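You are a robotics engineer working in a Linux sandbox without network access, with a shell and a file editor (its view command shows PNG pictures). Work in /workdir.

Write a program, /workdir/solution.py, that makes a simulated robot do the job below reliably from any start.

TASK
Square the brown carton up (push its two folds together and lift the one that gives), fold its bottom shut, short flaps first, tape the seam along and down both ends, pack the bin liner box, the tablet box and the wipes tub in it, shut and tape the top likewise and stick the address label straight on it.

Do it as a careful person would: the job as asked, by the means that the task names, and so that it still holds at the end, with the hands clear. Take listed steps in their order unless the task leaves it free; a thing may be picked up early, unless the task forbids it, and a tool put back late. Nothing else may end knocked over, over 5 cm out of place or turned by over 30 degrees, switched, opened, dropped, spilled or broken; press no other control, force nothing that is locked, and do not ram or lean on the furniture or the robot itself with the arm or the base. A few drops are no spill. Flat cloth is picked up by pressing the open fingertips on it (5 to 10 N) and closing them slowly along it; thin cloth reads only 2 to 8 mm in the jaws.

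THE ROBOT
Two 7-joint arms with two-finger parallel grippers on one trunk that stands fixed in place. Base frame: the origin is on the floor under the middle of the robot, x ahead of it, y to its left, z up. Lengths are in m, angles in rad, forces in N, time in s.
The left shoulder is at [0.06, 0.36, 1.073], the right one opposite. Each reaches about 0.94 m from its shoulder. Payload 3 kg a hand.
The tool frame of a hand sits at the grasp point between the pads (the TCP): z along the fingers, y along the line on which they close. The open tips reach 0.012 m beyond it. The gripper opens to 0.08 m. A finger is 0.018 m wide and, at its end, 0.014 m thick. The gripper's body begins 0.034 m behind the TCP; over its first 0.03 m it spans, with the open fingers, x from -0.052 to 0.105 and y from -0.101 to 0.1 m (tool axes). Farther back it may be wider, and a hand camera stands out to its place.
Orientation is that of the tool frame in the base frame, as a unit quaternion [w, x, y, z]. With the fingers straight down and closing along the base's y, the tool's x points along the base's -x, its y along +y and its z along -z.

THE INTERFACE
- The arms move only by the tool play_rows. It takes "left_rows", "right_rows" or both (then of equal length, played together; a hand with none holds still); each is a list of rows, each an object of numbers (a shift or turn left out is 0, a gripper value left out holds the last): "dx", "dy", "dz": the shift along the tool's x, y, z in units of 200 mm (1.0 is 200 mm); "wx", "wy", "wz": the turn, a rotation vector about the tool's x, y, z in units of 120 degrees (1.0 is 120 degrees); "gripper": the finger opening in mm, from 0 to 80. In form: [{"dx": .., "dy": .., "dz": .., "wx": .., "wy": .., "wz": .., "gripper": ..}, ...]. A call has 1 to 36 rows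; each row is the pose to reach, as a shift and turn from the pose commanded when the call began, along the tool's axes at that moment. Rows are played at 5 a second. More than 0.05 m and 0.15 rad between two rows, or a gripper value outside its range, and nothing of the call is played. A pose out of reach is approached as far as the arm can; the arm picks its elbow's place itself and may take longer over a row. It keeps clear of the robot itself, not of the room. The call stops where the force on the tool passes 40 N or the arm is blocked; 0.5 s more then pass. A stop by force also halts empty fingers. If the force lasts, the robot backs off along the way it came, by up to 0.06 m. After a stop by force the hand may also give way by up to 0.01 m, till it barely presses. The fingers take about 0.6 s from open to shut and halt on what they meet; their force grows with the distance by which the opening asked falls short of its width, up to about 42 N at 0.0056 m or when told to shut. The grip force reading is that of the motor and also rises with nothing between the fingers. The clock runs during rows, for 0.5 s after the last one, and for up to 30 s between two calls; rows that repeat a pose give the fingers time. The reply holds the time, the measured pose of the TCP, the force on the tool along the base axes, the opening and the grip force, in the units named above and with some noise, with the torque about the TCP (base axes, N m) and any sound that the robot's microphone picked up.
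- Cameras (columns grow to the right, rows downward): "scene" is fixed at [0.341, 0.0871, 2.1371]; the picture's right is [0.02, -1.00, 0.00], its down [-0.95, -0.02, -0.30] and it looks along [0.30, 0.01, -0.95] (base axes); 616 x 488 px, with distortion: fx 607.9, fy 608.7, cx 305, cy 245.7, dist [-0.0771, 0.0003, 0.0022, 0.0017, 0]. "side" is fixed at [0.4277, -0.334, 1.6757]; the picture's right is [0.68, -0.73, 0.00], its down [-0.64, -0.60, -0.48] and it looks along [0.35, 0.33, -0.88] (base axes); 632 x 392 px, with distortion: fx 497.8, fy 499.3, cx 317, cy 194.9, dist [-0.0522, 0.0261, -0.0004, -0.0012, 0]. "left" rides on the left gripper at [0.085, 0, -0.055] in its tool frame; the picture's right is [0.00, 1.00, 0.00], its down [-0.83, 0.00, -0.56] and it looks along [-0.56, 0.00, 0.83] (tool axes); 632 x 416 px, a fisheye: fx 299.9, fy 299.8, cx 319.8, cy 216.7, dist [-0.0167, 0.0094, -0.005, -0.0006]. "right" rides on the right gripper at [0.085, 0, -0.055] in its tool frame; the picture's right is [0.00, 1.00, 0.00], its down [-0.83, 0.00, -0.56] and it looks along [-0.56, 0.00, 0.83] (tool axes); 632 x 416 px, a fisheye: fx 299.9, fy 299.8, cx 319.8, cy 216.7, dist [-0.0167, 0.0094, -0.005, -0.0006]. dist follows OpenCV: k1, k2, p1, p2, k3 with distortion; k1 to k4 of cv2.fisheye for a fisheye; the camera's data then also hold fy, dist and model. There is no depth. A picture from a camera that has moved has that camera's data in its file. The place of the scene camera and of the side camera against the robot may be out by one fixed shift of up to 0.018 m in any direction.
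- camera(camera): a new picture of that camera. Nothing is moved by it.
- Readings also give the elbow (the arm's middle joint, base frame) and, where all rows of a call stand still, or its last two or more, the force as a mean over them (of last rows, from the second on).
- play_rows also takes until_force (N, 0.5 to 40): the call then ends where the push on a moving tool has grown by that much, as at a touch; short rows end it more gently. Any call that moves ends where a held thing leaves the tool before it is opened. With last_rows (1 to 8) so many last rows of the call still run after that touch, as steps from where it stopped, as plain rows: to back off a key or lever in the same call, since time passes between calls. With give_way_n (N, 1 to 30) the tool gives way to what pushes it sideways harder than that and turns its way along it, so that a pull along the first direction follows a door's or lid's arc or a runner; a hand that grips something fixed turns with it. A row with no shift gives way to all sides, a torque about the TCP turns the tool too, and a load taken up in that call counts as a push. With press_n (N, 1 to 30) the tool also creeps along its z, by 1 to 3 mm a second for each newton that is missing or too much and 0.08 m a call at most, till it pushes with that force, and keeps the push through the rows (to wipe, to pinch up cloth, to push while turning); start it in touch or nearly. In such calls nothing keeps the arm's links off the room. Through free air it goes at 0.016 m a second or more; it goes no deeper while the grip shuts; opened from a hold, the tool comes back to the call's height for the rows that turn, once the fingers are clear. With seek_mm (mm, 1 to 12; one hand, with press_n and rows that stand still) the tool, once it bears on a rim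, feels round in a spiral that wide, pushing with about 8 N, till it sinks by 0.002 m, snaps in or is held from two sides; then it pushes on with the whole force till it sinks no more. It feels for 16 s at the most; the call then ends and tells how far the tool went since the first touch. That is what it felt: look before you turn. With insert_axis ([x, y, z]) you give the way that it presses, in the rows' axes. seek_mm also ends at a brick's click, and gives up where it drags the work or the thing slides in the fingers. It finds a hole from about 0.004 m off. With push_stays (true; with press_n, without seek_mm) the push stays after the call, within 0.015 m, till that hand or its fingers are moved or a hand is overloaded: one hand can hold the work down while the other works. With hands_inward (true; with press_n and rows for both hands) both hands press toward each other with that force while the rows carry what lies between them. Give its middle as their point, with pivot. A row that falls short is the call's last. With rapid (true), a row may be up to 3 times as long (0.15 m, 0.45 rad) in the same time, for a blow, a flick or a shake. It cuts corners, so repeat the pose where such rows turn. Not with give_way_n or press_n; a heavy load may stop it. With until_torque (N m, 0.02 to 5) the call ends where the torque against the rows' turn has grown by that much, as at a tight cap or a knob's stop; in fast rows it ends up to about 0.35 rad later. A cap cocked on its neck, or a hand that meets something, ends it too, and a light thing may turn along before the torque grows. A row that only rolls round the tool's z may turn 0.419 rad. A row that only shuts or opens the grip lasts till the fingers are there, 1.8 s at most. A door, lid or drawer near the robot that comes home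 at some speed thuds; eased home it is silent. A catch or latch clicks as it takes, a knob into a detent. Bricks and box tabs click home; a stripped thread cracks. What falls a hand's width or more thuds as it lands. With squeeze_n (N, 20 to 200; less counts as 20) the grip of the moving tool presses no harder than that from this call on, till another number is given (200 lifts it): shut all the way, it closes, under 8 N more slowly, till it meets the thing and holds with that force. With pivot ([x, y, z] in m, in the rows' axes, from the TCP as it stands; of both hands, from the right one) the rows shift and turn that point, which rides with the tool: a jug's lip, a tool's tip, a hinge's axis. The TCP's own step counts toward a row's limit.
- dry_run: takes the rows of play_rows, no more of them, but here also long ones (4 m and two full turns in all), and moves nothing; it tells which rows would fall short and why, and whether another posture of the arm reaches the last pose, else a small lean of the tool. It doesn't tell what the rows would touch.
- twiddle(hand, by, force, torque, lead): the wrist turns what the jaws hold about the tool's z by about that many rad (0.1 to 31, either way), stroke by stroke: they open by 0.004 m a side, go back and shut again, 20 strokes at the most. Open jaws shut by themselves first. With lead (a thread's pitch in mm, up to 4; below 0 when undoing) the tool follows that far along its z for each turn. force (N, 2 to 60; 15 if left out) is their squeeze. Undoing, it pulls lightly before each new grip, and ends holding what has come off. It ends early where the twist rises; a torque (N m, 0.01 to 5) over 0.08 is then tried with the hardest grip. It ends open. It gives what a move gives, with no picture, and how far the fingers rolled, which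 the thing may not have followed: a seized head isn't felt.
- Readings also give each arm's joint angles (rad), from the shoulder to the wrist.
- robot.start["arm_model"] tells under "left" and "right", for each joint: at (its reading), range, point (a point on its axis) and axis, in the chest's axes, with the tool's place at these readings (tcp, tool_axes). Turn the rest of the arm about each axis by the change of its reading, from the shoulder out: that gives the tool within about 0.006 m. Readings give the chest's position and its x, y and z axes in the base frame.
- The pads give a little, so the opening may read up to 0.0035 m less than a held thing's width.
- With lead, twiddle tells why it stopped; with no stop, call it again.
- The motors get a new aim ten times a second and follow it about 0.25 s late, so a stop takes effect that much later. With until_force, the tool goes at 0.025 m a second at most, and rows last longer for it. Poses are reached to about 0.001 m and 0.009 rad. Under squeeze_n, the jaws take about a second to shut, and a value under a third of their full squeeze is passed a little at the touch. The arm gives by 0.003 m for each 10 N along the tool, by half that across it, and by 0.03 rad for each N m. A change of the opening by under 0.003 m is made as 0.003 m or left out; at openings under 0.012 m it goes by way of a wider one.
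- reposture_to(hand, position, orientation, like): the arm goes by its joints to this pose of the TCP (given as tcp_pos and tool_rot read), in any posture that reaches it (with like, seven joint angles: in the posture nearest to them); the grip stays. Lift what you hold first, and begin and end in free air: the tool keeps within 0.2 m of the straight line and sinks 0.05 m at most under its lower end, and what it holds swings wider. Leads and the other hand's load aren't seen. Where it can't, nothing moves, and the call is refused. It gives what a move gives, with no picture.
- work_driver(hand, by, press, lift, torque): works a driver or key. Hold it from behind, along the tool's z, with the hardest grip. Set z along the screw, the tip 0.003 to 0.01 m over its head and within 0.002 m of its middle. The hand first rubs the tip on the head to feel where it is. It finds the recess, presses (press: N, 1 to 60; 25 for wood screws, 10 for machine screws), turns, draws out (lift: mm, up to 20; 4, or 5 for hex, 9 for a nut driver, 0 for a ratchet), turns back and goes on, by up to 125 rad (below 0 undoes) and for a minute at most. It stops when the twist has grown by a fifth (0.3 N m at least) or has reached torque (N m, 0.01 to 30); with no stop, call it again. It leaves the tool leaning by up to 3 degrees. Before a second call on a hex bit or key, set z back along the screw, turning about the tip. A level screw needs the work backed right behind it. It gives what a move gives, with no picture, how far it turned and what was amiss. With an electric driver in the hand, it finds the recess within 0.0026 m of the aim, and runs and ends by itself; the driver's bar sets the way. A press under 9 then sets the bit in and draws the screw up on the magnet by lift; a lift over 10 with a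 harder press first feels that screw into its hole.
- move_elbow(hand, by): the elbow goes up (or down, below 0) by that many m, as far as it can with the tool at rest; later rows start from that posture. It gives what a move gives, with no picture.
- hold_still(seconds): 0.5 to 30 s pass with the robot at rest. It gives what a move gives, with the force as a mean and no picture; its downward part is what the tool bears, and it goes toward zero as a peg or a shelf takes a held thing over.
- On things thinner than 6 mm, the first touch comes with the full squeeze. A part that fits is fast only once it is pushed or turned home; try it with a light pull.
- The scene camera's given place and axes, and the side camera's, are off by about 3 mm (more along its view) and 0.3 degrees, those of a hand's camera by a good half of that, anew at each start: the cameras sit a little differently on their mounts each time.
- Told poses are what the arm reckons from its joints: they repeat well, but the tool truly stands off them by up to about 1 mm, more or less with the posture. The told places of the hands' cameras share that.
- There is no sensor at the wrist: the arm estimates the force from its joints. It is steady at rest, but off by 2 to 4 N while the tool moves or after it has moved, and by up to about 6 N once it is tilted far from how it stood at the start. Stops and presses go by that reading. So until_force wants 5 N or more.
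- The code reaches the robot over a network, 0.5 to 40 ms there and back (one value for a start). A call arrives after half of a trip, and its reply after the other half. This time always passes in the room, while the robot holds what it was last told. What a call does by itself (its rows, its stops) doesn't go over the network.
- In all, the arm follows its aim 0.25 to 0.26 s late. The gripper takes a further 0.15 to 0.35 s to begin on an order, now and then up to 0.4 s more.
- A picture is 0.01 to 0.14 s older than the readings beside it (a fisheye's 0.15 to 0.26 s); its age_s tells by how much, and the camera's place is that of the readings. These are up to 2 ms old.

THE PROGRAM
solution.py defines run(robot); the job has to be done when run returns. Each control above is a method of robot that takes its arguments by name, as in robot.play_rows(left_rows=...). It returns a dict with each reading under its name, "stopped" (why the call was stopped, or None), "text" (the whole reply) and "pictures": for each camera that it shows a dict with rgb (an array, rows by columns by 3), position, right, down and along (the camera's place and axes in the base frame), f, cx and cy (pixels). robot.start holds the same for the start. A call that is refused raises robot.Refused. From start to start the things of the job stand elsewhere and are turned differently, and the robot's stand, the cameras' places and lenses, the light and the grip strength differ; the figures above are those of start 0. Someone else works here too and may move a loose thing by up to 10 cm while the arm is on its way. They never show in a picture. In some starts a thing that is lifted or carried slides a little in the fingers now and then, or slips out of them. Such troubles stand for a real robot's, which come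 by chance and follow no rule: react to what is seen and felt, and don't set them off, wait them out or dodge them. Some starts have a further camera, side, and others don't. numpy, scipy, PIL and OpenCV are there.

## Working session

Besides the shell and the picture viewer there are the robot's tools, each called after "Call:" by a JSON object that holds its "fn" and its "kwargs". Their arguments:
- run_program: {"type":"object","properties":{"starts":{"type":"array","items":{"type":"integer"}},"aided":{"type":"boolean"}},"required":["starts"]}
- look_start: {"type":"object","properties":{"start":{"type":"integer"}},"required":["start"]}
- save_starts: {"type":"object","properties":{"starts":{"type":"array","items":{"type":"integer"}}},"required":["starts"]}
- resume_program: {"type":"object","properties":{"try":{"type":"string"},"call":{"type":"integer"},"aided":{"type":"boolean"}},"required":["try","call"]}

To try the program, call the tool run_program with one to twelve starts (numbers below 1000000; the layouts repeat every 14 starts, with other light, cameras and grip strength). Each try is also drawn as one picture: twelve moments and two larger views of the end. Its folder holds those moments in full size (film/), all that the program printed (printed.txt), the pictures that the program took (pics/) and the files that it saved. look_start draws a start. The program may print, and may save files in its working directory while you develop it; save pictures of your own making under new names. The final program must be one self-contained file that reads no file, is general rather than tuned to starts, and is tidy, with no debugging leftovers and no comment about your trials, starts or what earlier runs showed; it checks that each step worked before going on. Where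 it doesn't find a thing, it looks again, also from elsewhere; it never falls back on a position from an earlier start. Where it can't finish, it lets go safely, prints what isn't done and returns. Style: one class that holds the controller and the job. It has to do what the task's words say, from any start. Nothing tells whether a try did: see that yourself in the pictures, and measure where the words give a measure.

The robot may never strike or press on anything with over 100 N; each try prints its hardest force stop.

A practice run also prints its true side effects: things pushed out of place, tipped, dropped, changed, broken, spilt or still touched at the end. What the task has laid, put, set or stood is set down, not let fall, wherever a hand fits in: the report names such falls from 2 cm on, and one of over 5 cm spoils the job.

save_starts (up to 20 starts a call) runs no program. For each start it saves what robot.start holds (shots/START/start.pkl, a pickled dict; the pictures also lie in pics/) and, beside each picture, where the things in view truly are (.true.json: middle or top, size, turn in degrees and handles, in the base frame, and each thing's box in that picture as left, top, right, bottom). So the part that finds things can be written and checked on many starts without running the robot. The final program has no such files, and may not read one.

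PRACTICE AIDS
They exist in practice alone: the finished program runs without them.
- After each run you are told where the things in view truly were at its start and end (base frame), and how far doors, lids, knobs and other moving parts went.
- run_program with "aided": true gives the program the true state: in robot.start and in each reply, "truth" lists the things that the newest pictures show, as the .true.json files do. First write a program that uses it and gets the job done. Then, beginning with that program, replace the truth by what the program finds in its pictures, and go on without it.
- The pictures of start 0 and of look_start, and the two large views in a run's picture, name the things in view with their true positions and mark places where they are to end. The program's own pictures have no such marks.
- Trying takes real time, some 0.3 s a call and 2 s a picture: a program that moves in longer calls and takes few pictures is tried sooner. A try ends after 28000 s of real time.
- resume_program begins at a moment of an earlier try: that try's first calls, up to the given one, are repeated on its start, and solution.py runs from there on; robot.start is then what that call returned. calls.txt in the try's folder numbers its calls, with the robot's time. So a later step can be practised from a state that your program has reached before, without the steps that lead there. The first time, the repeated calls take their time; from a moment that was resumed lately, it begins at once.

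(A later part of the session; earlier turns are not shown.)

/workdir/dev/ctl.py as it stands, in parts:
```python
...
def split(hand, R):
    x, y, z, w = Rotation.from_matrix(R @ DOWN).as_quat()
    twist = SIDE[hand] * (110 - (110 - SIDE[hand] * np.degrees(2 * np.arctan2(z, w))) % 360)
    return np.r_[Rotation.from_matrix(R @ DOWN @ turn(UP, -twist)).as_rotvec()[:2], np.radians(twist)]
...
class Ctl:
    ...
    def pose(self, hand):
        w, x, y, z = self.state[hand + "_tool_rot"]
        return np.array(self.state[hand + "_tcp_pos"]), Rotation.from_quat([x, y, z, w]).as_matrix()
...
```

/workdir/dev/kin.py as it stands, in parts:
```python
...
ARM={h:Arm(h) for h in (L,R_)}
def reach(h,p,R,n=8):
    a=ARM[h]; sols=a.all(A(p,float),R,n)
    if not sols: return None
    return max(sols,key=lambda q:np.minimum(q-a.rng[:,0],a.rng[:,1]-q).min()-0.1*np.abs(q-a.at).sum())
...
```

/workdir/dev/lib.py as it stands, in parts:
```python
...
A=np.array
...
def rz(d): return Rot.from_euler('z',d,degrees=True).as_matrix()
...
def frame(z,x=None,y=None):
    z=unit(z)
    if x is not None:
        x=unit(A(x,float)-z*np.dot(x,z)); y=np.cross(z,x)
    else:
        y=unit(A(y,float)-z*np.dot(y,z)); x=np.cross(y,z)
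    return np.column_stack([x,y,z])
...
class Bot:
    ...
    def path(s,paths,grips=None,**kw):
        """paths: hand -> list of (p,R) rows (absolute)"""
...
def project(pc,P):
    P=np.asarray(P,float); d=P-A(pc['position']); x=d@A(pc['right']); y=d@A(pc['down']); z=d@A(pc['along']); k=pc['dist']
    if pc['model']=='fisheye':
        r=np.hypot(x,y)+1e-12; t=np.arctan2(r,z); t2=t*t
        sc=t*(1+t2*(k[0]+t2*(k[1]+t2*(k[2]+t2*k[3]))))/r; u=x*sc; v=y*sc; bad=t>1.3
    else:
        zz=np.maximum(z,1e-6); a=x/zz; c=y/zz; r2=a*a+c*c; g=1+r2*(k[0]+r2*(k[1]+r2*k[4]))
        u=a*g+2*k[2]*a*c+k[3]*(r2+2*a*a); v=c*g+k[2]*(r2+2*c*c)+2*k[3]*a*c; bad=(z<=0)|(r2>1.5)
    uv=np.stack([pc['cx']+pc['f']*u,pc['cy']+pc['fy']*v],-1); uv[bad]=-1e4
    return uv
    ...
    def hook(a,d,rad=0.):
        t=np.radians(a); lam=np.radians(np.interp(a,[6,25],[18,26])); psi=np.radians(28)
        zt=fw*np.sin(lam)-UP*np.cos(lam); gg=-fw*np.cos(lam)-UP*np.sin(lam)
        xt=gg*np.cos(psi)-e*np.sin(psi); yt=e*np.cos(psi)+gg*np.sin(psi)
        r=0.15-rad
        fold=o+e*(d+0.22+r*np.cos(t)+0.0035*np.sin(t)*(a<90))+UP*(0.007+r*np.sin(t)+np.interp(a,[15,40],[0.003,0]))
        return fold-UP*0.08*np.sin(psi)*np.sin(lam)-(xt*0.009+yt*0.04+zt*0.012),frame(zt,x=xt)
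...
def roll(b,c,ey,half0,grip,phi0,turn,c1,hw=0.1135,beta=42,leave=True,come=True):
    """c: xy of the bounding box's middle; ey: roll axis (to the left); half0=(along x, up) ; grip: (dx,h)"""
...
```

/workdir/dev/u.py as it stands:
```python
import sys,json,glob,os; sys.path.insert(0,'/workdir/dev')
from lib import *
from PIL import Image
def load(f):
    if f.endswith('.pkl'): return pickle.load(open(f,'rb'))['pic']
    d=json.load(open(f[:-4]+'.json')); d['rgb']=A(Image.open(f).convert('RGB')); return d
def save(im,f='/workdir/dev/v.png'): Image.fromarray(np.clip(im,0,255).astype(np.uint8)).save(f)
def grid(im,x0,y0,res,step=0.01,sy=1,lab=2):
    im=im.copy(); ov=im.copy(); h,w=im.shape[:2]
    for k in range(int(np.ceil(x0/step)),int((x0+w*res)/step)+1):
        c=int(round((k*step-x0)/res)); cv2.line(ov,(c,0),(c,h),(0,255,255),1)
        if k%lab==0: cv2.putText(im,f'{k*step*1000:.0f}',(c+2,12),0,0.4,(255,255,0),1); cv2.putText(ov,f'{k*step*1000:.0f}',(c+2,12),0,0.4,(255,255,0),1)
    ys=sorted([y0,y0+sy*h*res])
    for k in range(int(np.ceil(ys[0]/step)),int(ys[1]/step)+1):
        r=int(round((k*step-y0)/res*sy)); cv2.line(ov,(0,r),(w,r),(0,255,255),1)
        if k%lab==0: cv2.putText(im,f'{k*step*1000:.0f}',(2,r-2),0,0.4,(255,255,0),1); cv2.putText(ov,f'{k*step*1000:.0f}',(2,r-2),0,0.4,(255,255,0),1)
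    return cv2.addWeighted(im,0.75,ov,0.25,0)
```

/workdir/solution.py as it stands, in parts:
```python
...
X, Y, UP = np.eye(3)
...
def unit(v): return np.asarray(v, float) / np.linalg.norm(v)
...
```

View /workdir/dev/v.png

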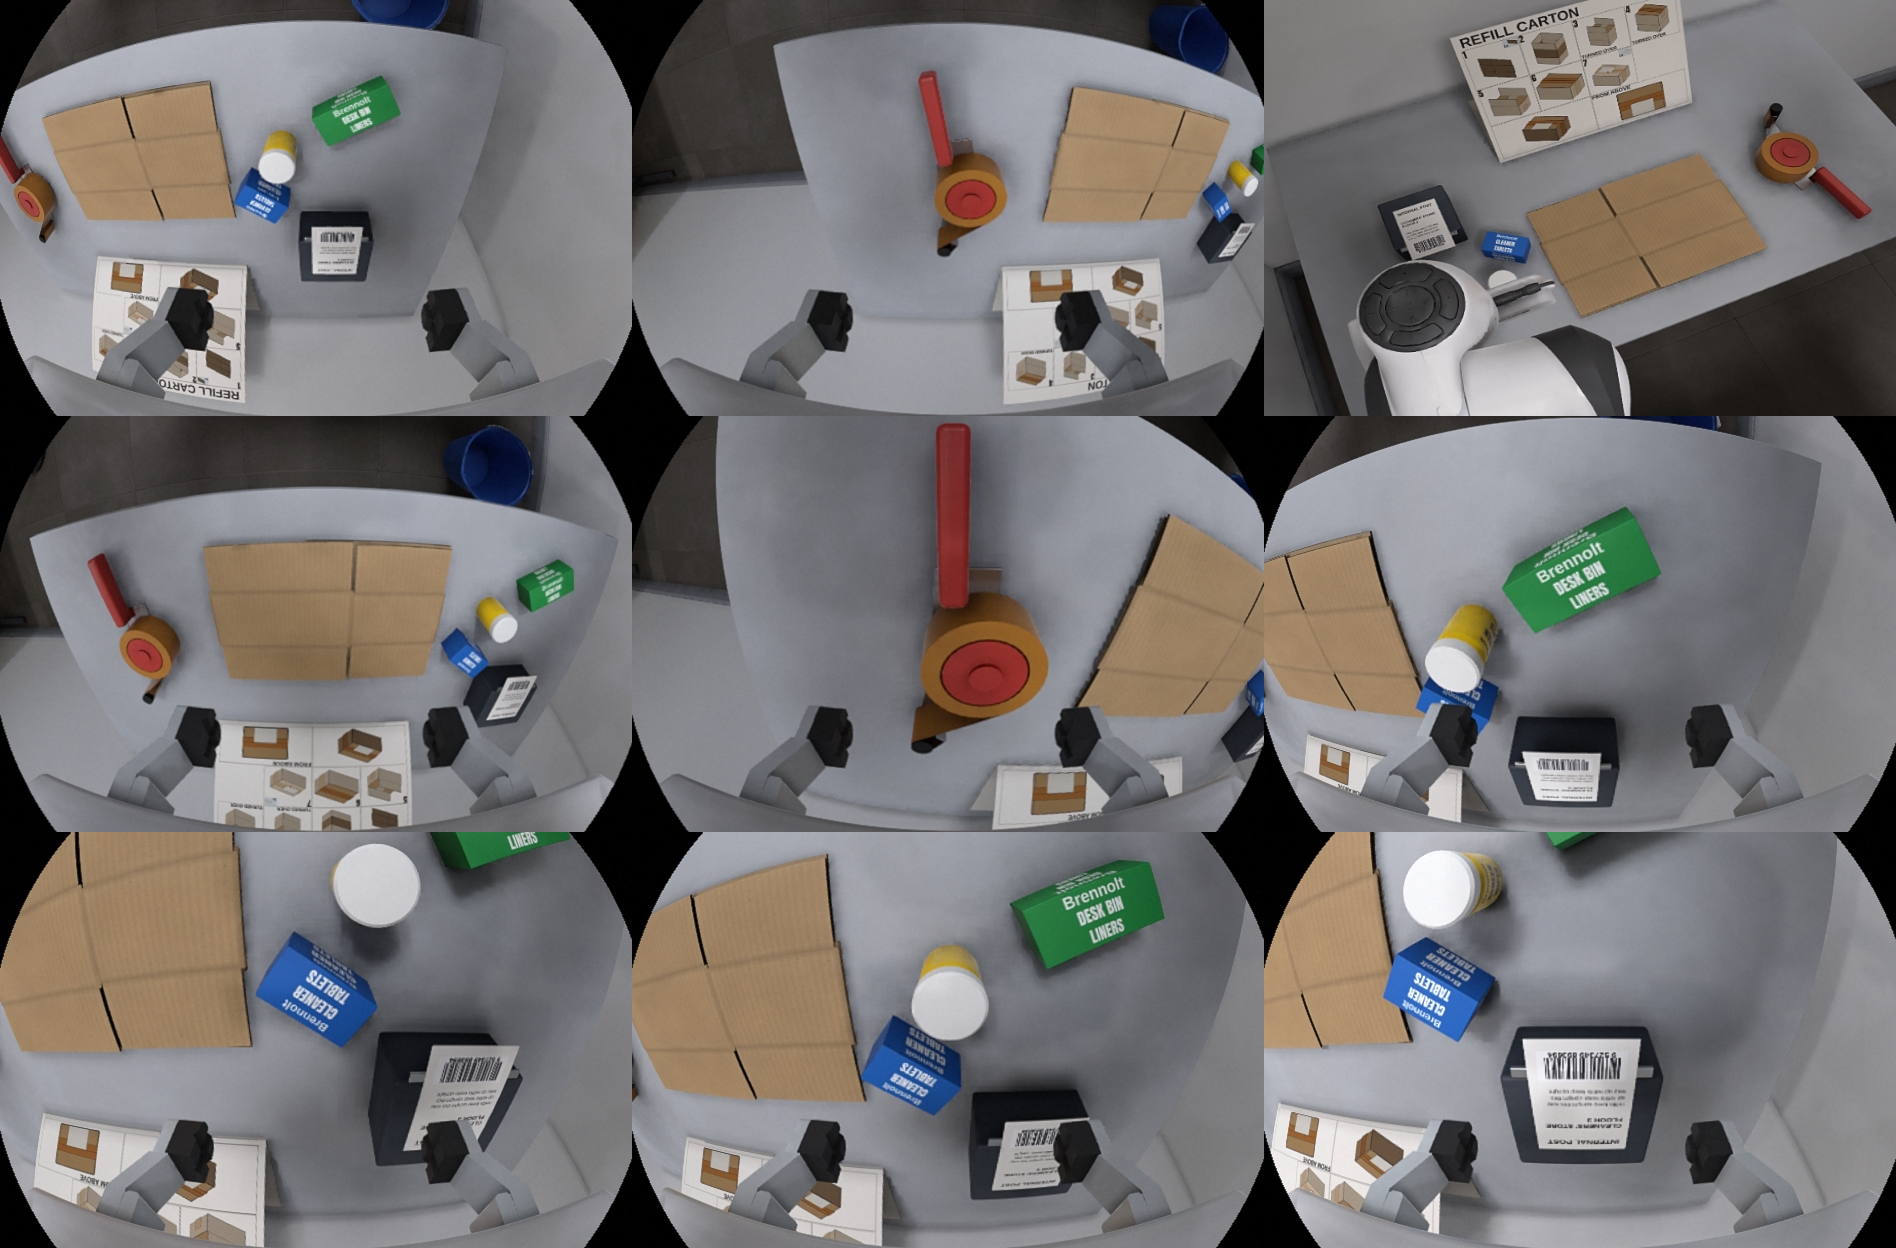

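```bash
cd /workdir; cat > dev/a.py <<'E'
import sys; sys.path.insert(0,'/workdir/dev')
from u import *
for s in range(14):
    T={}
    for f in glob.glob(f'/workdir/shots/{s}/pics/*.true.json'):
        for t in json.load(open(f))['things']: T[t['name']]=t
    o=f'{s:2d} '
    for n in ('brown carton','bin liner box','tablet box','wipes tub','address label','red tape gun','leaflet'):
        t=T.get(n)
        if t is None: o+=' | -'; continue
        c=t['handles'][0] if 'gun' in n else t['centre']
        o+=f" | {n.split()[-2 if n!='leaflet' else 0][:3]} {c[0]:.3f} {c[1]:.3f} {t['yaw']:.0f}"
    print(o, [n for n in T if not n.startswith('brown') and n not in ('bin liner box','tablet box','wipes tub','address label','red tape gun','leaflet')])
pc=load('/workdir/runs/045_start15/p03_scene_all.pkl')
im=pc['rgb'][0:200,170:440]
save(cv2.resize(im,None,fx=4,fy=4,interpolation=cv2.INTER_CUBIC))
E
python3 dev/a.py; cat runs/045_start15/calls.txt | head -5
```

```text
 0  | bro 0.740 0.025 -90 | lin 0.708 0.396 97 | tab 0.768 0.261 -127 | wip 0.607 0.333 42 | add 0.875 0.310 -90 | - | - []
 1  | bro 0.740 0.025 -90 | lin 0.655 0.329 119 | tab 0.798 0.194 -126 | wip 0.719 0.227 177 | add 0.875 0.310 -90 | - | - []
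 2  | bro 0.668 -0.035 -60 | lin 0.729 0.339 157 | tab 0.764 0.220 -75 | wip 0.843 0.211 99 | add 0.853 0.320 -87 | - | - []
 3  | bro 0.652 -0.002 74 | lin 0.676 0.429 -156 | tab 0.818 0.350 46 | wip 0.628 0.339 -97 | add 0.928 0.320 -101 | - | - []
 4  | bro 0.739 0.019 -110 | lin 0.675 0.335 75 | tab 0.761 0.210 -21 | wip 0.634 0.221 -86 | add 0.880 0.338 -78 | - | - []
 5  | bro 0.705 0.005 -93 | lin 0.695 0.293 153 | tab 0.928 0.144 61 | wip 0.607 0.204 -92 | add 0.857 0.331 -60 | tap 0.680 -0.470 24 | - []
 6  | bro 0.646 0.101 -79 | lin 0.702 0.341 162 | tab 0.812 0.156 -143 | wip 0.591 0.268 -71 | add 0.831 0.295 -81 | - | - []
 7  | - | lin 0.742 0.263 -175 | tab 0.892 0.251 127 | wip 0.637 0.224 139 | add 0.775 0.393 -63 | tap 0.727 -0.449 21 | - []
 8  | bro 0.653 0.035 -91 | lin 0.627 0.339 -10 | tab 0.710 0.445 -8 | wip 0.618 0.255 -163 | add 0.791 0.294 -88 | - | - []
 9  | bro 0.732 -0.021 -92 | lin 0.760 0.286 -50 | tab 0.760 0.159 72 | wip 0.586 0.172 -101 | add 0.935 0.221 -111 | - | - []
10  | bro 0.668 -0.026 -93 | lin 0.742 0.334 -53 | tab 0.717 0.171 -47 | wip 0.622 0.192 -139 | add 0.851 0.253 -91 | - | - []
11  | bro 0.683 0.018 -90 | lin 0.695 0.217 -25 | tab 0.757 0.425 -90 | wip 0.592 0.198 127 | add 0.875 0.310 -90 | - | - []
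12  | - | lin 0.840 0.412 -102 | tab 0.767 0.232 -97 | wip 0.628 0.227 -112 | add 0.917 0.241 -97 | - | - []
13  | bro 0.711 -0.105 -83 | lin 0.743 0.150 139 | tab 0.583 0.156 70 | wip 0.654 0.302 -14 | add 0.953 0.193 -68 | - | - []
1 1.8 s play_rows
2 1.8 s camera
3 1.8 s camera
4 1.8 s camera
5 4.7 s play_rows
```

View /workdir/dev/v.png

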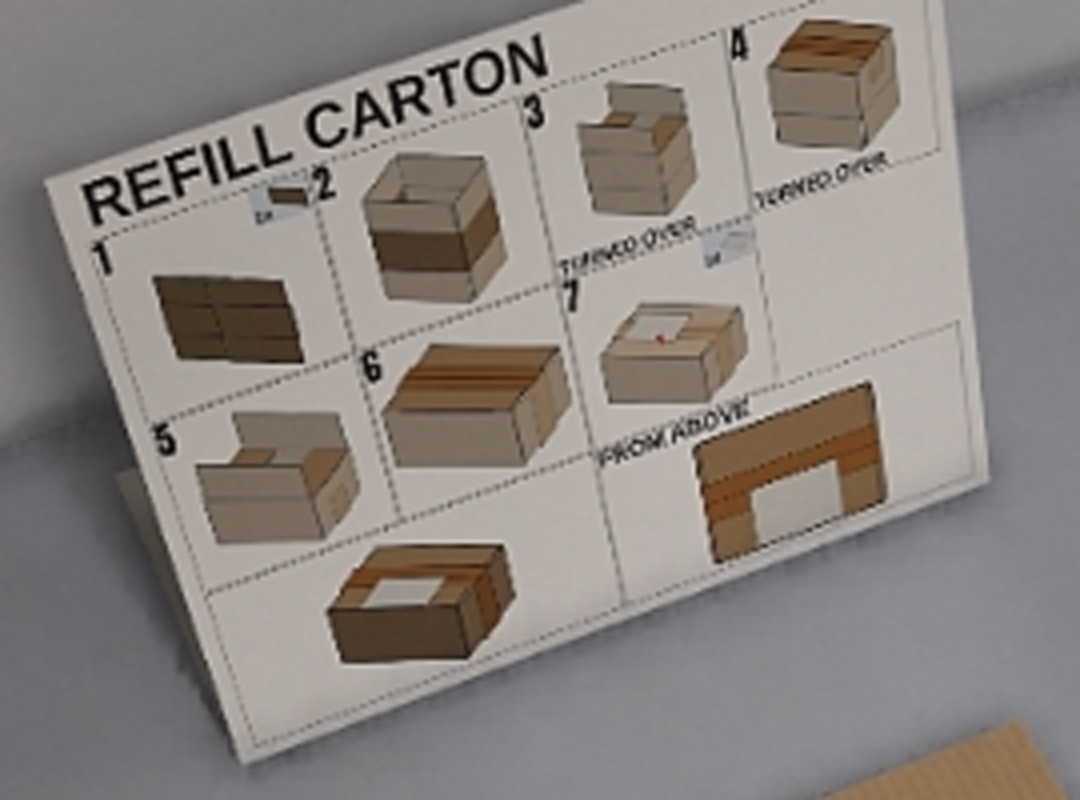

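```bash
cd /workdir
cat > dev/a.py <<'E'
import sys; sys.path.insert(0,'/workdir/dev')
from u import *
import kin
# colours
def bal(pc):
    im=cv2.GaussianBlur(pc['rgb'].astype(np.float32),(0,0),0.8)+1
    s=im.sum(2,keepdims=True); c=im/s*3
    m=(s[...,0]>200)&(np.abs(c-1).max(2)<0.15)
    w=np.median(im[m],0); return im/w,w
for s in (15,16,17,19):
    for f in ('p01_left_goods','p04_right_flat'):
        d=pickle.load(open(f'/workdir/runs/045_start{s}/{f}.pkl','rb')); pc=d['pic']; T={t['name']:t for t in (d['truth']['things'] if isinstance(d['truth'],dict) else d['truth'])}
        im,w=bal(pc); o=f'{s} {f[4:8]} w{w.round(0)}'
        for n,dz,off in (('brown carton',0.005,[0,0]),('bin liner box',0.0225,[0.045,0.018]),('tablet box',0.025,[0.033,0.018]),('wipes tub',0.0355,[0,0]),('address label',0,[0.03,0])):
            if n not in T: continue
            t=T[n]; u,v=project(pc,A(t['centre'])+rz(t['yaw'])@[*off,dz]).round().astype(int); p=im[v,u]; o+=f" |{n.split()[-2][:3]} {(p/p.mean()).round(2)} {p.mean():.2f}"
        print(o)
    d=pickle.load(open(f'/workdir/runs/045_start{s}/p04_right_flat.pkl','rb')); T={t['name']:t for t in (d['truth']['things'] if isinstance(d['truth'],dict) else d['truth'])}
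    print(T.get('red tape gun'),T.get('leaflet'))
for nm,p in (('tab5',[0.928,0.144,0.793]),('tab7',[0.892,0.251,0.793]),('lin12',[0.84,0.412,0.788]),('lab13',[0.90,0.175,0.83]),('lab9',[0.885,0.24,0.83])):
    d=unit(A([p[0]-0.06,p[1]-0.36,0])); o=nm
    for le in (0,15,30,45,55,65,75):
        R=frame(d*np.sin(np.radians(le))-UP*np.cos(np.radians(le)),y=np.cross(UP,d))
        q=kin.reach(L,p,R,4); o+=f' {le}:{"-" if q is None else round(q[3],2)}'
    print(o)
print(kin.ARM[L].rng, kin.ARM[L].pt)
E
python3 dev/a.py
```

```text
15 left w[137. 137. 140.] |bro [1.23 1.02 0.75] 0.99 |lin [0.52 1.65 0.84] 0.53 |tab [0.7  0.95 1.35] 0.82 |wip [1.   1.01 0.99] 1.60 |add [1.02 1.   0.98] 1.41
15 righ w[134. 135. 141.] |bro [1.25 1.01 0.74] 0.91 |lin [0.54 1.61 0.85] 0.54 |tab [0.62 0.95 1.43] 0.78 |wip [1.01 1.01 0.99] 1.59 |add [1.02 1.01 0.98] 1.41
None None
16 left w[149. 143. 138.] |bro [1.23 1.02 0.75] 1.01 |lin [0.54 1.62 0.83] 0.55 |tab [0.91 0.98 1.1 ] 0.96 |wip [0.99 1.   1.01] 1.51 |add [1. 1. 1.] 1.35
16 righ w[155. 157. 158.] |bro [1.23 1.02 0.75] 0.91 |lin [0.51 1.66 0.83] 0.52 |tab [1.31 1.18 0.5 ] 0.58 |wip [0.99 1.   1.  ] 1.46 |add [1.01 1.   0.99] 1.36
None None
17 left w[157. 149. 148.] |lin [0.56 1.62 0.82] 0.53 |tab [0.61 0.94 1.45] 0.52 |wip [1. 1. 1.] 1.42 |add [0.99 1.   1.01] 1.42
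17 righ w[164. 160. 158.] |lin [0.75 1.38 0.87] 0.59 |tab [0.78 0.95 1.26] 0.60 |wip [1.   1.01 1.  ] 1.36 |add [1. 1. 1.] 1.35
None None
19 left w[150. 147. 147.] |bro [1.23 1.02 0.75] 0.98 |lin [0.59 1.56 0.86] 0.63 |tab [0.86 0.98 1.16] 0.83 |wip [1.   1.   0.99] 1.67 |add [1.01 1.01 0.98] 1.28
19 righ w[142. 145. 146.] |bro [1.24 1.02 0.74] 0.92 |lin [0.55 1.6  0.84] 0.58 |tab [0.98 1.   1.01] 0.22 |wip [1.01 1.   0.99] 1.60 |add [1.02 1.   0.98] 1.35
None None
tab5 0:- 15:- 30:- 45:0.73 55:0.72 65:- 75:-
tab7 0:- 15:0.82 30:1.17 45:1.29 55:1.28 65:1.2 75:-
lin12 0:0.96 15:1.34 30:1.53 45:1.6 55:1.59 65:- 75:-
lab13 0:- 15:- 30:1.05 45:1.21 55:1.22 65:1.15 75:-
lab9 0:- 15:0.95 30:1.27 45:1.39 55:1.39 65:1.15 75:-
[[-2.8623  2.8623]
 [-1.7279  1.7279]
 [-2.8623  2.8623]
 [ 0.1047  3.0369]
 [-2.8623  2.8623]
 [-0.576   3.1241]
 [-3.6477  2.0769]] [[ 0.0599  0.3601  1.073 ]
 [ 0.0599  0.3601  1.073 ]
 [-0.001   0.349   1.3829]
 [ 0.0791  0.3606  1.399 ]
 [ 0.4329  0.4136  1.2368]
 [ 0.4329  0.4136  1.2368]
 [ 0.5199  0.4268  1.1298]]
```

```bash
cd /workdir; mkdir -p dev/p; cat > dev/p/a_head.py <<'E'
"""Square, tape, pack, shut and label a carton with two arms and their hand cameras.

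Lengths are in metres and angles in degrees. A pose is a pair (position, axes) in the base frame.
A place on the table is an array (x, y, yaw, ...).
"""
import itertools

import cv2
import numpy as np
from scipy.optimize import least_squares
from scipy.spatial.transform import Rotation

LEFT, RIGHT = "left", "right"
SIDE = {LEFT: 1, RIGHT: -1}
X, Y, UP = np.eye(3)
DOWN = np.diag([-1.0, 1.0, -1.0])
TABLE = 0.75

# The carton, measured between its creases.
LENGTH, WIDTH, WALL, FLAP, CARD = 0.22, 0.15, 0.101, 0.076, 0.0035
HALF_LENGTH, HALF_WIDTH, HALF_TUBE = LENGTH / 2 + CARD, WIDTH / 2 + CARD, WALL / 2 + FLAP

# Colours as (hue, tolerance of the hue, least saturation).
COLOURS = {"brown": (32, 12, 0.21), "tape": (29, 12, 0.55), "red": (0, 14, 0.4),
           "green": (135, 30, 0.33), "blue": (215, 22, 0.36), "yellow": (52, 9, 0.42)}
LINER, TABLET, TUB, LABEL, GUN = "bin liner box", "tablet box", "wipes tub", "address label", "tape gun"
SIZES = {LINER: (0.105, 0.045, 0.045), TABLET: (0.075, 0.042, 0.05), TUB: (0.048, 0.048, 0.071),
         LABEL: (0.114, 0.076, 0.075)}
TONES = {LINER: "green", TABLET: "blue", TUB: "yellow", LABEL: "label", GUN: "red"}


def unit(v):
    return np.asarray(v, float) / np.linalg.norm(v)


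def sin(degrees):
    return np.sin(np.radians(degrees))


def cos(degrees):
    return np.cos(np.radians(degrees))


def heading(yaw):
    return np.array([cos(yaw), sin(yaw), 0.0])


def wrap(degrees, period=360):
    return (degrees + period / 2) % period - period / 2


def spot(place, z=TABLE):
    return np.array([place[0], place[1], z])


def turn(axis, degrees):
    return Rotation.from_rotvec(np.asarray(axis) * np.radians(degrees)).as_matrix()


def facing(z, x):
    """Axes with the given z and with x as near to the given one as it can be."""
    z = unit(z)
    x = unit(x - z * np.dot(x, z))
    return np.column_stack([x, np.cross(z, x), z])


def shifted(pose, by):
    return pose[0] + by, pose[1]


def split(hand, axes):
    """Axes as a lean from straight down and a twist within the range of that hand's wrist."""
    _, _, z, w = Rotation.from_matrix(axes @ DOWN).as_quat()
    twist = SIDE[hand] * (110 - (110 - SIDE[hand] * np.degrees(2 * np.arctan2(z, w))) % 360)
    lean = Rotation.from_matrix(axes @ DOWN @ turn(UP, -twist)).as_rotvec(degrees=True)
    return np.array([lean[0], lean[1], twist])


def join(angles):
    return Rotation.from_rotvec([angles[0], angles[1], 0], degrees=True).as_matrix() @ turn(UP, angles[2]) @ DOWN


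def block(centre, *edges):
    """The corners of the solid that these three edges span."""
    return centre + np.array(list(itertools.product((-0.5, 0.5), repeat=3))) @ np.array(edges)


def drum(foot, radius, height):
    ring = foot + radius * np.array([heading(a) for a in range(0, 360, 12)])
    return np.vstack([ring, ring + UP * height])


def thing_shape(name, place):
    """The convex solids that show the colour of a thing."""
    ahead, left = heading(place[2]), heading(place[2] + 90)
    if name == GUN:
        return [block(spot(place, 0.779) + ahead * 0.005, ahead * 0.13, left * 0.022, UP * 0.03),
                drum(spot(place, 0.808) + ahead * 0.126 + left * 0.025, 0.035, 0.001)]
    length, width, height = SIZES[name]
    if name == TUB:
        return [drum(spot(place), width / 2, height)]
    if name == LABEL:
        return [block(spot(place, TABLE + height), ahead * length, left * width, UP * 0.0004)]
    return [block(spot(place, TABLE + height / 2), ahead * length, left * width, UP * height)]


def tube_shape(place):
    """The lying carton; place holds its fixed fold, the way to the other fold and how far it is opened."""
    across, rise = heading(place[2]), heading(place[2]) * cos(place[3]) + UP * sin(place[3])
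    middle = spot(place, TABLE + CARD) + (across * LENGTH + rise * WIDTH) / 2
    thickness = 2 * CARD * sin(place[3])
    return [np.vstack([block(middle + UP * z, across * (LENGTH + thickness), rise * WIDTH,
                             heading(place[2] + 90) * 2 * HALF_TUBE) for z in (-CARD, CARD)])]


def carton_shape(place, top):
    """The standing carton; place holds its middle, yaw and shear and how far four flaps are folded in."""
    ahead, left = heading(place[2]), heading(place[2] + 90 + place[3])
    solids = [block(spot(place, (TABLE + top) / 2), ahead * 2 * HALF_LENGTH, left * 2 * HALF_WIDTH, UP * (top - TABLE))]
    flaps = [(left, WIDTH, ahead * LENGTH, 0), (-left, WIDTH, ahead * LENGTH, 0),
             (ahead, LENGTH, left * 0.144, 0.004), (-ahead, LENGTH, left * 0.144, 0.004)]
    for (out, span, crease, sunk), angle in zip(flaps, place[4:]):
        leaf, face = UP * cos(angle) - out * sin(angle), UP * sin(angle) + out * cos(angle)
        hinge = spot(place, top - sunk) + out * (span + CARD) / 2
        solids.append(block(hinge + leaf * FLAP / 2, crease, leaf * FLAP, face * CARD))
    return solids


def rays(picture, pixels):
    """Directions in the base frame that these pixels of a fisheye picture look along."""
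    offset = (np.asarray(pixels, float) - (picture["cx"], picture["cy"])) / (picture["f"], picture["fy"])
    radius = angle = np.hypot(*offset.T) + 1e-9
    for _ in range(5):
        angle = radius / np.polyval([*picture["dist"][::-1], 1], angle ** 2)
    local = np.column_stack([offset * (np.sin(angle) / radius)[:, None], np.cos(angle)])
    return local @ np.array([picture["right"], picture["down"], picture["along"]])


def pixels_of(picture, points):
    local = (points - picture["position"]) @ np.array([picture["right"], picture["down"], picture["along"]]).T
    radius = np.hypot(*local[:, :2].T) + 1e-9
    angle = np.arctan2(radius, local[:, 2])
    scale = angle * np.polyval([*picture["dist"][::-1], 1], angle ** 2) / radius
    return local[:, :2] * scale[:, None] * (picture["f"], picture["fy"]) + (picture["cx"], picture["cy"])


def ground(picture, pixels, z):
    """Where these pixels meet the level plane at height z."""
    direction = rays(picture, pixels)
    return picture["position"] + direction * ((z - picture["position"][2]) / np.minimum(direction[:, 2:], -1e-6))


def develop(picture):
    """Add white-balanced colours to a picture, and the part that the hand itself doesn't hide."""
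    rgb = cv2.GaussianBlur(picture["rgb"].astype(np.float32), (0, 0), 0.7) + 1
    level = rgb.mean(2, keepdims=True)
    grey = (level[..., 0] > 0.7 * np.percentile(level, 60)) & (np.abs(rgb / level - 1).max(2) < 0.15)
    rows, columns = np.indices(grey.shape)
    below, aside = rows - picture["cy"], np.abs(columns - picture["cx"])
    free = (np.hypot(below, aside) < 300) & (below < 170) & ((below < 62) | (aside < 88)) & (rows > 1)
    hsv = cv2.cvtColor(rgb / np.median(rgb[grey], 0), cv2.COLOR_RGB2HSV)
    return {**picture, "position": np.array(picture["position"]), "hsv": hsv, "free": free}


def filled(mask, least=30):
    """The convex hulls of the larger patches of a mask."""
    result = np.zeros(mask.shape, np.uint8)
    for contour in cv2.findContours(mask.astype(np.uint8), cv2.RETR_EXTERNAL, cv2.CHAIN_APPROX_SIMPLE)[0]:
        if cv2.contourArea(contour) > least:
            cv2.fillConvexPoly(result, cv2.convexHull(contour), 1)
    return result > 0


def paint(picture, colour):
    """The mask of a colour; a label is what is white on the dark feeder."""
    hue, saturation, value = cv2.split(picture["hsv"])
    if colour == "label":
        rows, columns = np.nonzero(picture["free"] & (value < 0.45) & (saturation < 0.55))
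        over = on_table(ground(picture, np.column_stack([columns, rows]), TABLE))
        dark = np.zeros(hue.shape, bool)
        dark[rows[over], columns[over]] = True
        return filled(dark, 1200) & (value > 0.8) & (saturation < 0.15)
    middle, tolerance, least = COLOURS[colour]
    return (np.abs(wrap(hue - middle)) < tolerance) & (saturation > least) & (value > 0.16)


def on_table(points):
    return (points[..., 0] > 0.52) & (points[..., 0] < 1.25) & (points[..., 1] > -0.75) & (points[..., 1] < 0.56)


def patches(picture, mask, z):
    """The middles of the largest patches of a mask that lie over the table, if they are at height z."""
    _, _, stats, middles = cv2.connectedComponentsWithStats((mask & picture["free"]).astype(np.uint8))
    order = [i for i in np.argsort(-stats[:, cv2.CC_STAT_AREA]) if i and stats[i, cv2.CC_STAT_AREA] > 60]
    points = ground(picture, middles[order].reshape(-1, 2), z)
    return points[on_table(points)][:2]


def miss(picture, directions, solids):
    """By how many pixels each direction misses the solids; below zero inside their outline."""
    least = np.ones(len(directions))
    for corners in solids:
        seen = corners - picture["position"]
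        local = seen @ facing(seen.mean(0), np.array(picture["right"]))
        ring = seen[cv2.convexHull((local[:, :2] / local[:, 2:]).astype(np.float32), returnPoints=False)[:, 0]]
        normals = np.cross(ring, np.roll(ring, 1, 0))
        normals /= np.linalg.norm(normals, axis=1, keepdims=True) + 1e-12
        least = np.minimum(least, (directions @ normals.T).max(1))
    return least * picture["f"]


def match(pictures, masks, shape, guesses, spread):
    """Fit the outline of shape(place) to the masks. Gives the best place and its score, up to 1."""
    views = []
    for picture, mask in zip(pictures, masks):
        contours = cv2.findContours(mask.astype(np.uint8), cv2.RETR_EXTERNAL, cv2.CHAIN_APPROX_NONE)[0]
        contours = [c for c in contours if len(c) > 24]
        solid = cv2.drawContours(np.zeros(mask.shape, np.uint8), contours, -1, 1, cv2.FILLED)
        edge = np.vstack([np.zeros((0, 2), int)] + [c[::2, 0] for c in contours])
        grid = np.argwhere(picture["free"][::3, ::3])[:, ::-1] * 3
        views.append((picture, rays(picture, edge[picture["free"][edge[:, 1], edge[:, 0]]]),
                      rays(picture, grid), solid[grid[:, 1], grid[:, 0]]))

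    def refine(guess, start, reach, scale):
        near = [(p, edge[np.abs(miss(p, edge, shape(start))) < reach]) for p, edge, _, _ in views]

        def errors(change):
            solids = shape(guess + change[:-1] * spread)
            return np.concatenate([miss(p, edge, solids) + 0.5 + change[-1] * 0.1 for p, edge in near] + [change])

        change = least_squares(errors, np.r_[(start - guess) / spread, 0], loss="cauchy", f_scale=scale,
                               diff_step=1e-3, ftol=1e-4, max_nfev=25).x
        return guess + change[:-1] * spread

    def score(place):
        gaps = np.concatenate([miss(p, grid, shape(place)) for p, _, grid, _ in views])
        shown = np.concatenate([view[3] for view in views])
        inner, outer = shown[(gaps < -1.5) & (gaps > -8)], shown[(gaps > 1.5) & (gaps < 8)]
        return inner.mean() - outer.mean() if min(len(inner), len(outer)) > 15 else 0.0

    best = (None, 0.0)
    for guess in np.array(guesses, float):
        place = refine(guess, refine(guess, guess, 40, 4), 8, 0.8)
        best = max(best, (place, score(place)), key=lambda result: result[1])
        if best[1] > 0.93:
            break
    return best
E
cat > dev/vt.py <<'E'
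import sys,pickle,glob,time,json; sys.path.insert(0,'/workdir/dev')
exec(open('/workdir/dev/p/a_head.py').read())
from PIL import Image
np.set_printoptions(precision=4, suppress=True, linewidth=200)
def ld(f):
    d=pickle.load(open(f,'rb')); t=d.get('truth') or []; t=t['things'] if isinstance(t,dict) else t
    return develop(d['pic']),{x['name']:x for x in t}
def overlay(pc,mask,solids):
    im=pc['rgb'].copy()
    if mask is not None:
        e=cv2.morphologyEx(mask.astype(np.uint8),cv2.MORPH_GRADIENT,np.ones((2,2)))>0; im[e]=(0,255,255)
    if solids is not None:
        g=np.argwhere(np.ones(im.shape[:2]))[:,::-1]; m=miss(pc,rays(pc,g),solids).reshape(im.shape[:2]); im[np.abs(m)<0.5]=(255,0,255)
    im[~pc['free']]//=2
    return im
def sheet(ims,cols=3,f='/workdir/dev/v.png'):
    ims=[cv2.resize(i,(632,416)) if i.shape[:2]!=(416,632) else i for i in ims]; ims=ims+[ims[0]*0]*(-len(ims)%cols)
    Image.fromarray(np.vstack([np.hstack(ims[i:i+cols]) for i in range(0,len(ims),cols)])).save(f)
E
cat > dev/a.py <<'E'
exec(open('/workdir/dev/vt.py').read())
ims=[]
for s in (15,16,17,19):
    for name,fs in ((LINER,('p01','p06')),(TABLET,('p01','p07')),(TUB,('p01','p08')),(LABEL,('p01','p09')),(GUN,('p02','p05'))):
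        o=f'{s} {name[:8]}'
        for f in fs:
            pc,T=ld(glob.glob(f'/workdir/runs/045_start{s}/{f}*')[0]); t0=time.time()
            m=paint(pc,TONES[name]); z=0.825 if name==LABEL else 0.785
            P=patches(pc,m,z)
            if name==GUN: G=[[*(p-heading(y)*0.07)[:2],y] for p in P for y in (0,40,-40)]
            else: G=[[p[0],p[1],y] for p in P for y in ((0,45,90,135) if name!=TUB else (0,))]
            pl,sc=match([pc],[m],lambda p:thing_shape(name,p),G,np.array([0.05,0.05,45]))
            t=T.get(name if name!=GUN else 'red tape gun')
            if pl is None: o+=' | none'; ims.append(overlay(pc,m,None)); continue
            if t:
                c=t['handles'][0] if name==GUN else t['centre']
                o+=f" | {((pl[:2]-c[:2])*1000).round(1)} {wrap(pl[2]-t['yaw']-90*(name==LABEL),180):.1f} sc {sc:.2f} {time.time()-t0:.1f}s"
            else: o+=f' | {pl} {sc:.2f}'
            if s==16 : ims.append(overlay(pc,m,thing_shape(name,pl)))
        print(o)
sheet(ims[1:10])
E
python3 dev/a.py
```

```text
15 bin line | [-2.4 -3.4] 0.1 sc 0.89 0.1s | [-1.1 -3.2] -0.4 sc 0.89 0.1s
15 tablet b | [-4.  -2.7] 1.3 sc 0.86 0.0s | [ 0.5 -2.5] 0.2 sc 0.86 0.1s
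15 wipes tu | [-5.  -4.1] 3.0 sc 0.36 0.0s | [-1.  -2.3] 3.0 sc 0.27 0.0s
15 address  | [-5. -4.] 0.0 sc 1.00 0.0s | [-2.9 -2.9] -0.0 sc 0.98 0.0s
15 tape gun | [-3.3 -0. ] 0.7 sc 0.96 0.1s | [-36.2  -4.6] -0.0 sc 0.45 0.3s
16 bin line | [-2.9 -2.4] 0.3 sc 0.91 0.1s | [-3.7 -0.6] -0.2 sc 0.99 0.0s
16 tablet b | [-3.2 -2.2] -0.3 sc 0.94 0.0s | [-1.9  0.4] 0.1 sc 0.91 0.1s
16 wipes tu | [ 0.2 -3.2] 81.0 sc 0.43 0.0s | [-2.1 -0.7] 81.0 sc 0.36 0.0s
16 address  | [-4.9 -2.5] -0.1 sc 1.00 0.0s | [-4.8  1.5] -0.0 sc 0.98 0.0s
16 tape gun | [-2.  -1.6] 0.3 sc 0.98 0.0s | [-0.9 -0. ] -0.1 sc 0.99 0.1s
17 bin line | [-1.9 -0.7] 0.0 sc 0.98 0.0s | [ 0.9 -1.3] -0.1 sc 0.99 0.0s
17 tablet b | [-1.1 -1.7] -1.2 sc 0.94 0.1s | [-1.1 -0.7] -0.5 sc 0.96 0.0s
17 wipes tu | [ 5.1 -1.5] -83.0 sc 0.21 0.0s | [ 7.  -3.1] -83.0 sc 0.19 0.0s
17 address  | [-2.9 -1.3] -0.5 sc 1.00 0.0s | [ 1.6 -1.6] -0.5 sc 0.99 0.0s
17 tape gun | [-1.6 -0. ] 1.9 sc 0.98 0.0s | [-31.8 -20.4] 0.0 sc 0.48 0.3s
19 bin line | [ 0.8 -3.8] -0.0 sc 0.94 0.0s | [ 1.4 -1.5] -0.1 sc 0.93 0.0s
19 tablet b | [ 1.  -5.9] -0.5 sc 0.88 0.1s | [ 1.7 -3.8] -0.3 sc 1.00 0.0s
19 wipes tu | [  8.5 -11.2] -88.0 sc 0.04 0.0s | [ 1.3 -4.6] -88.0 sc 0.19 0.0s
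19 address  | [ 0.4 -5.4] -0.2 sc 1.00 0.0s | [-2.2 -2.1] -0.0 sc 0.62 0.1s
19 tape gun | [ 2.5 -1.8] 1.7 sc 0.98 0.0s | [-29.7 -13.2] 0.1 sc 0.48 0.4s
```

View /workdir/dev/v.png

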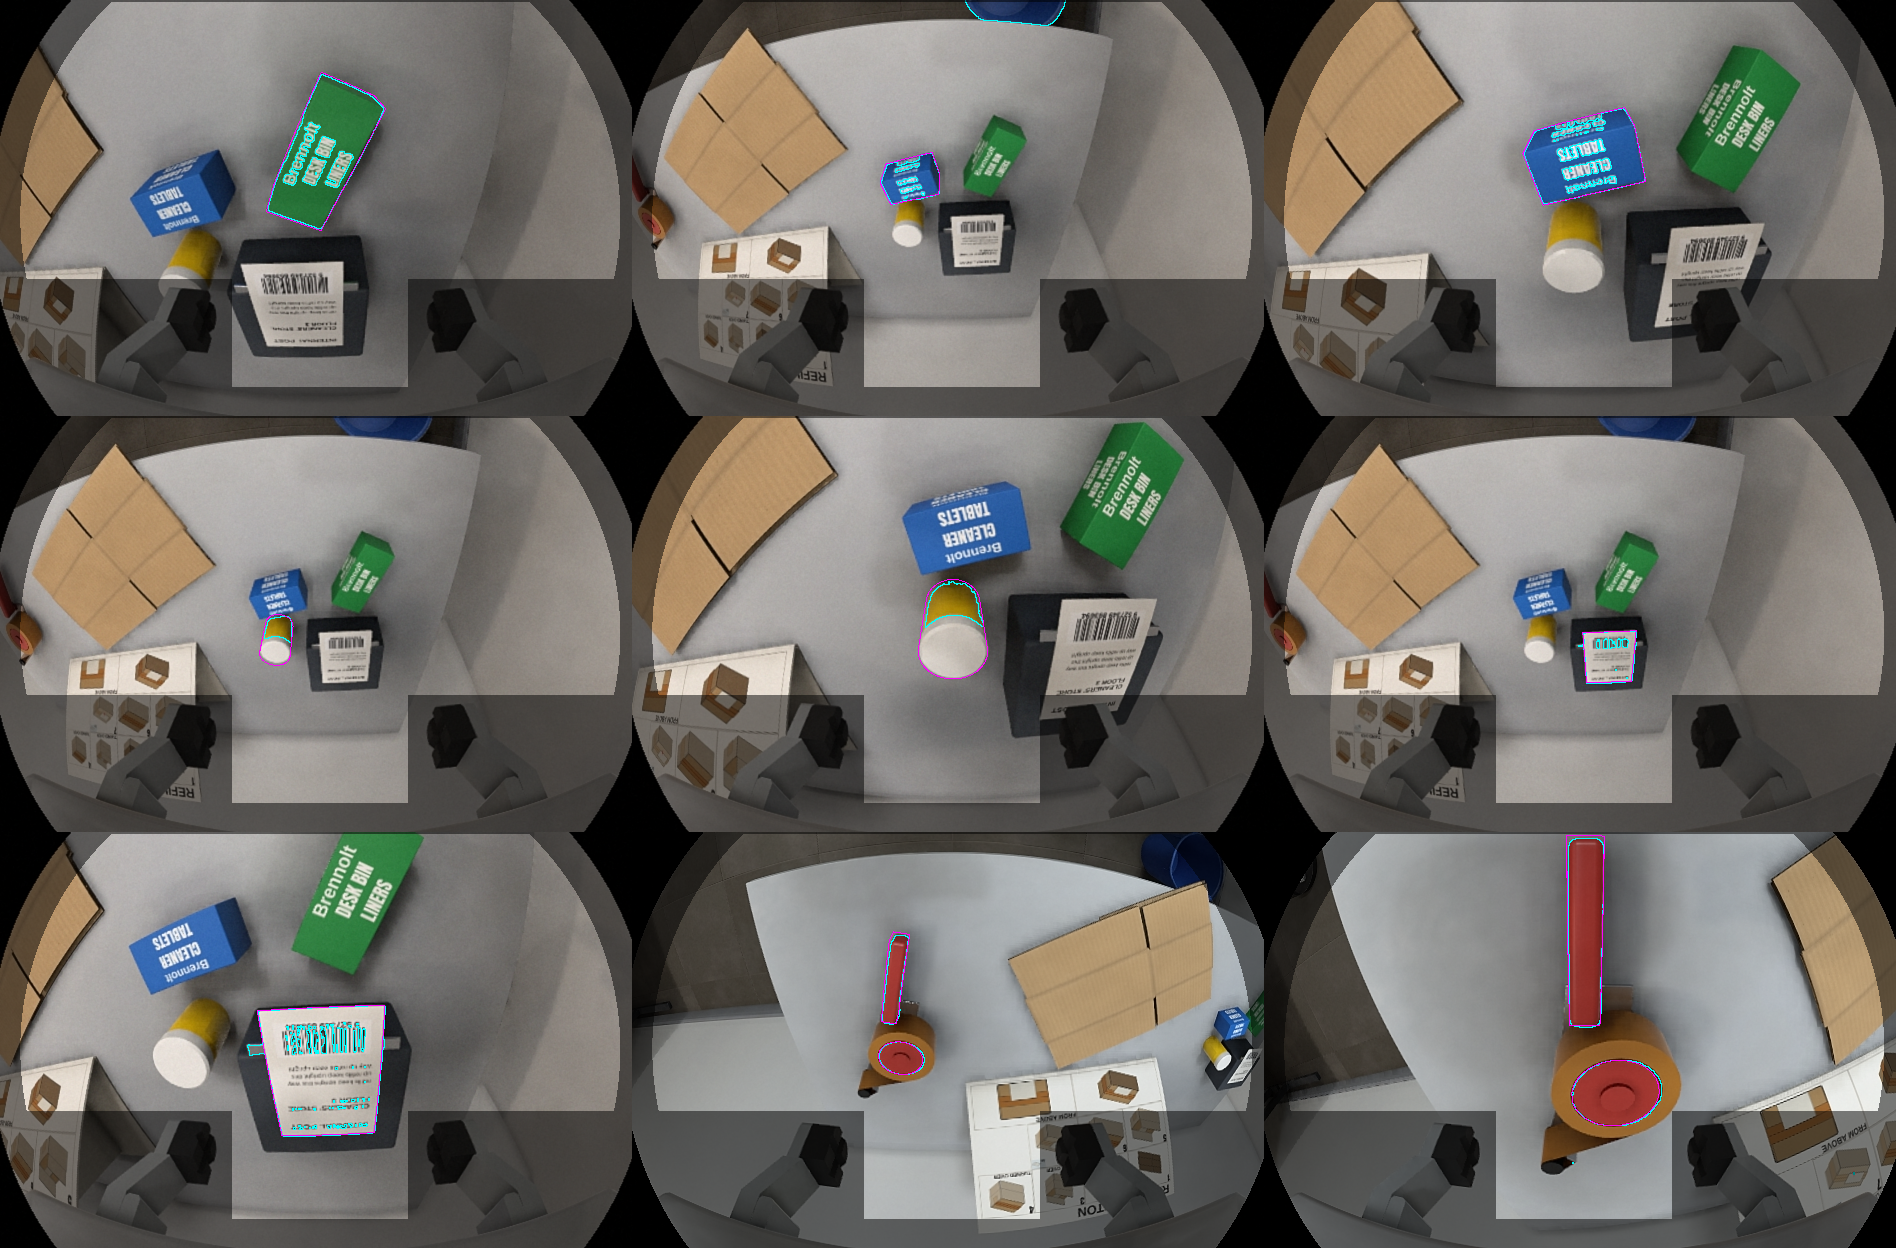

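```bash
cd /workdir; python3 - <<'E'
import re
s=open('dev/p/a_head.py').read()
s=s.replace('''    middle, tolerance, least = COLOURS[colour]
''','''    if colour == "tub":
        side = cv2.morphologyEx(paint(picture, "yellow").astype(np.uint8), cv2.MORPH_OPEN, np.ones((3, 3)))
        near = cv2.distanceTransform(1 - side, cv2.DIST_L2, 3) < 1.2 * np.sqrt(side.sum()) + 15
        lid = near & (saturation < 0.12) & (value > 0.85 * value[near].max(initial=0))
        return cv2.morphologyEx((side | lid).astype(np.uint8), cv2.MORPH_CLOSE, np.ones((7, 7))) > 0
    middle, tolerance, least = COLOURS[colour]
''')
s=s.replace('TUB: "yellow", LABEL','TUB: "tub", LABEL')
s=s.replace('''"""Fit the outline of shape(place) to''','''"""Fit the outline of shape(place, picture) to''')
s=s.replace("miss(p, edge, shape(start))","miss(p, edge, shape(start, p))")
s=s.replace('''            solids = shape(guess + change[:-1] * spread)
            return np.concatenate([miss(p, edge, solids) + 0.5 + change[-1] * 0.1 for p, edge in near] + [change])
''','''            place, margin = guess + change[:-1] * spread, 0.5 + 0.1 * change[-1]
            return np.concatenate([miss(p, edge, shape(place, p)) + margin for p, edge in near] + [change])
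''')
s=s.replace("miss(p, grid, shape(place))","miss(p, grid, shape(place, p))")
open('dev/p/a_head.py','w').write(s)
E
cat > dev/a.py <<'E'
exec(open('/workdir/dev/vt.py').read())
ims=[]
for s in (15,16,17,19):
    o=f'{s} '
    for f in ('p01','p08','p04'):
        pc,T=ld(glob.glob(f'/workdir/runs/045_start{s}/{f}*')[0]); t0=time.time()
        if f!='p04':
            m=paint(pc,'tub'); P=patches(pc,paint(pc,'yellow'),0.78); G=[[p[0],p[1],0] for p in P]; sh=lambda p,_:thing_shape(TUB,p)
            pl,sc=match([pc],[m],sh,G,np.array([0.05,0.05,45])); t=T[TUB]
            o+=f" | {((pl[:2]-t['centre'][:2])*1000).round(1)} sc {sc:.2f}"
        else:
            m=paint(pc,'brown'); P=patches(pc,m,0.755); G=[[*(p-heading(y)*0.185)[:2],y,1] for p in P[:1] for y in (-90,-60,-120)]; sh=lambda p,_:tube_shape(p)
            pl,sc=match([pc],[m],sh,G,np.array([0.05,0.05,45,0.1])); t=T.get('brown carton')
            o+=f" | flat {(spot(pl)+heading(pl[2])*0.11)[:2]} {pl[2:]} {t and (t['centre'],t['yaw'])} sc {sc:.2f} {time.time()-t0:.1f}s"
        if f!='p01': ims.append(overlay(pc,m,sh(pl,0))[50:370,100:550])
    print(o)
sheet(ims[:6])
import collections
print([f.split('/')[3][:3]+f.split('/')[-1][:-4] for f in sorted(glob.glob('/workdir/runs/0[2-4]*_start0/*.pkl')) if 'left' in f or 'right' in f])
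E
python3 dev/a.py
```

```text
15  | [-3.5 -4. ] sc 0.90 | [-4.1 -3.5] sc 0.47 | flat [0.7373 0.0268] [-89.7316   3.1268] ([0.74, 0.025, 0.752], -90.0) sc 0.90 0.1s
16  | [-3.3 -2.7] sc 0.79 | [-49.   9.] sc 0.17 | flat [ 0.6627 -0.0334] [-59.3815   1.0473] ([0.668, -0.035, 0.752], -60.0) sc 0.98 0.0s
17  | [-1.3 -2. ] sc 0.78 | [-0.3 -2.2] sc 0.44 | flat [0.6932 0.1412] [-107.0853    0.1742] None sc 0.98 0.0s
19  | [-1.7 -5.6] sc 0.46 | [-2.1 -3. ] sc 0.43 | flat [0.7039 0.0072] [-93.2396   4.4475] ([0.705, 0.005, 0.752], -93.0) sc 0.97 0.0s
['027p03_right', '027p05_right', '027p07_right_hold', '027p08_right_A50', '027p09_right_A90', '027p10_right_out', '028p01_right_hold', '028p02_right_A5', '028p03_right_A47', '028p04_right_out', '028p05_right_A90', '029p01_right_hold', '029p02_right_A5', '029p03_right_A40', '029p04_right_A70', '029p05_right_out', '029p06_right_A90', '030p02_left_both', '030p05_right_beside', '032p04_left_free', '034p03_right_near', '035p05_scene_upright', '035p06_side_upright', '037p02_left_placed', '037p04_left_placed', '037p06_left_placed', '038p02_right', '038p04_right', '038p05_right_hold', '038p06_right_A5', '038p07_right_A40', '038p08_right_A70', '038p09_right_out', '038p10_right_A90', '038p15_left_both', '039p01_right', '039p02_right', '039p03_right', '040p02_right_s', '040p03_right_s', '040p04_right_s', '040p05_right_s', '040p06_right_s', '041p01_right', '041p02_right', '041p04_left', '042p01_right', '042p02_right', '043p01_right', '043p02_right', '043p03_left', '043p04_right', '043p05_left', '043p06_right', '043p07_right', '043p08_right', '043p09_right', '043p10_right', '043p11_left', '044p02_right', '044p04_right', '044p06_right', '044p08_right', '044p10_right', '044p12_right', '044p14_right', '044p16_right']
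```

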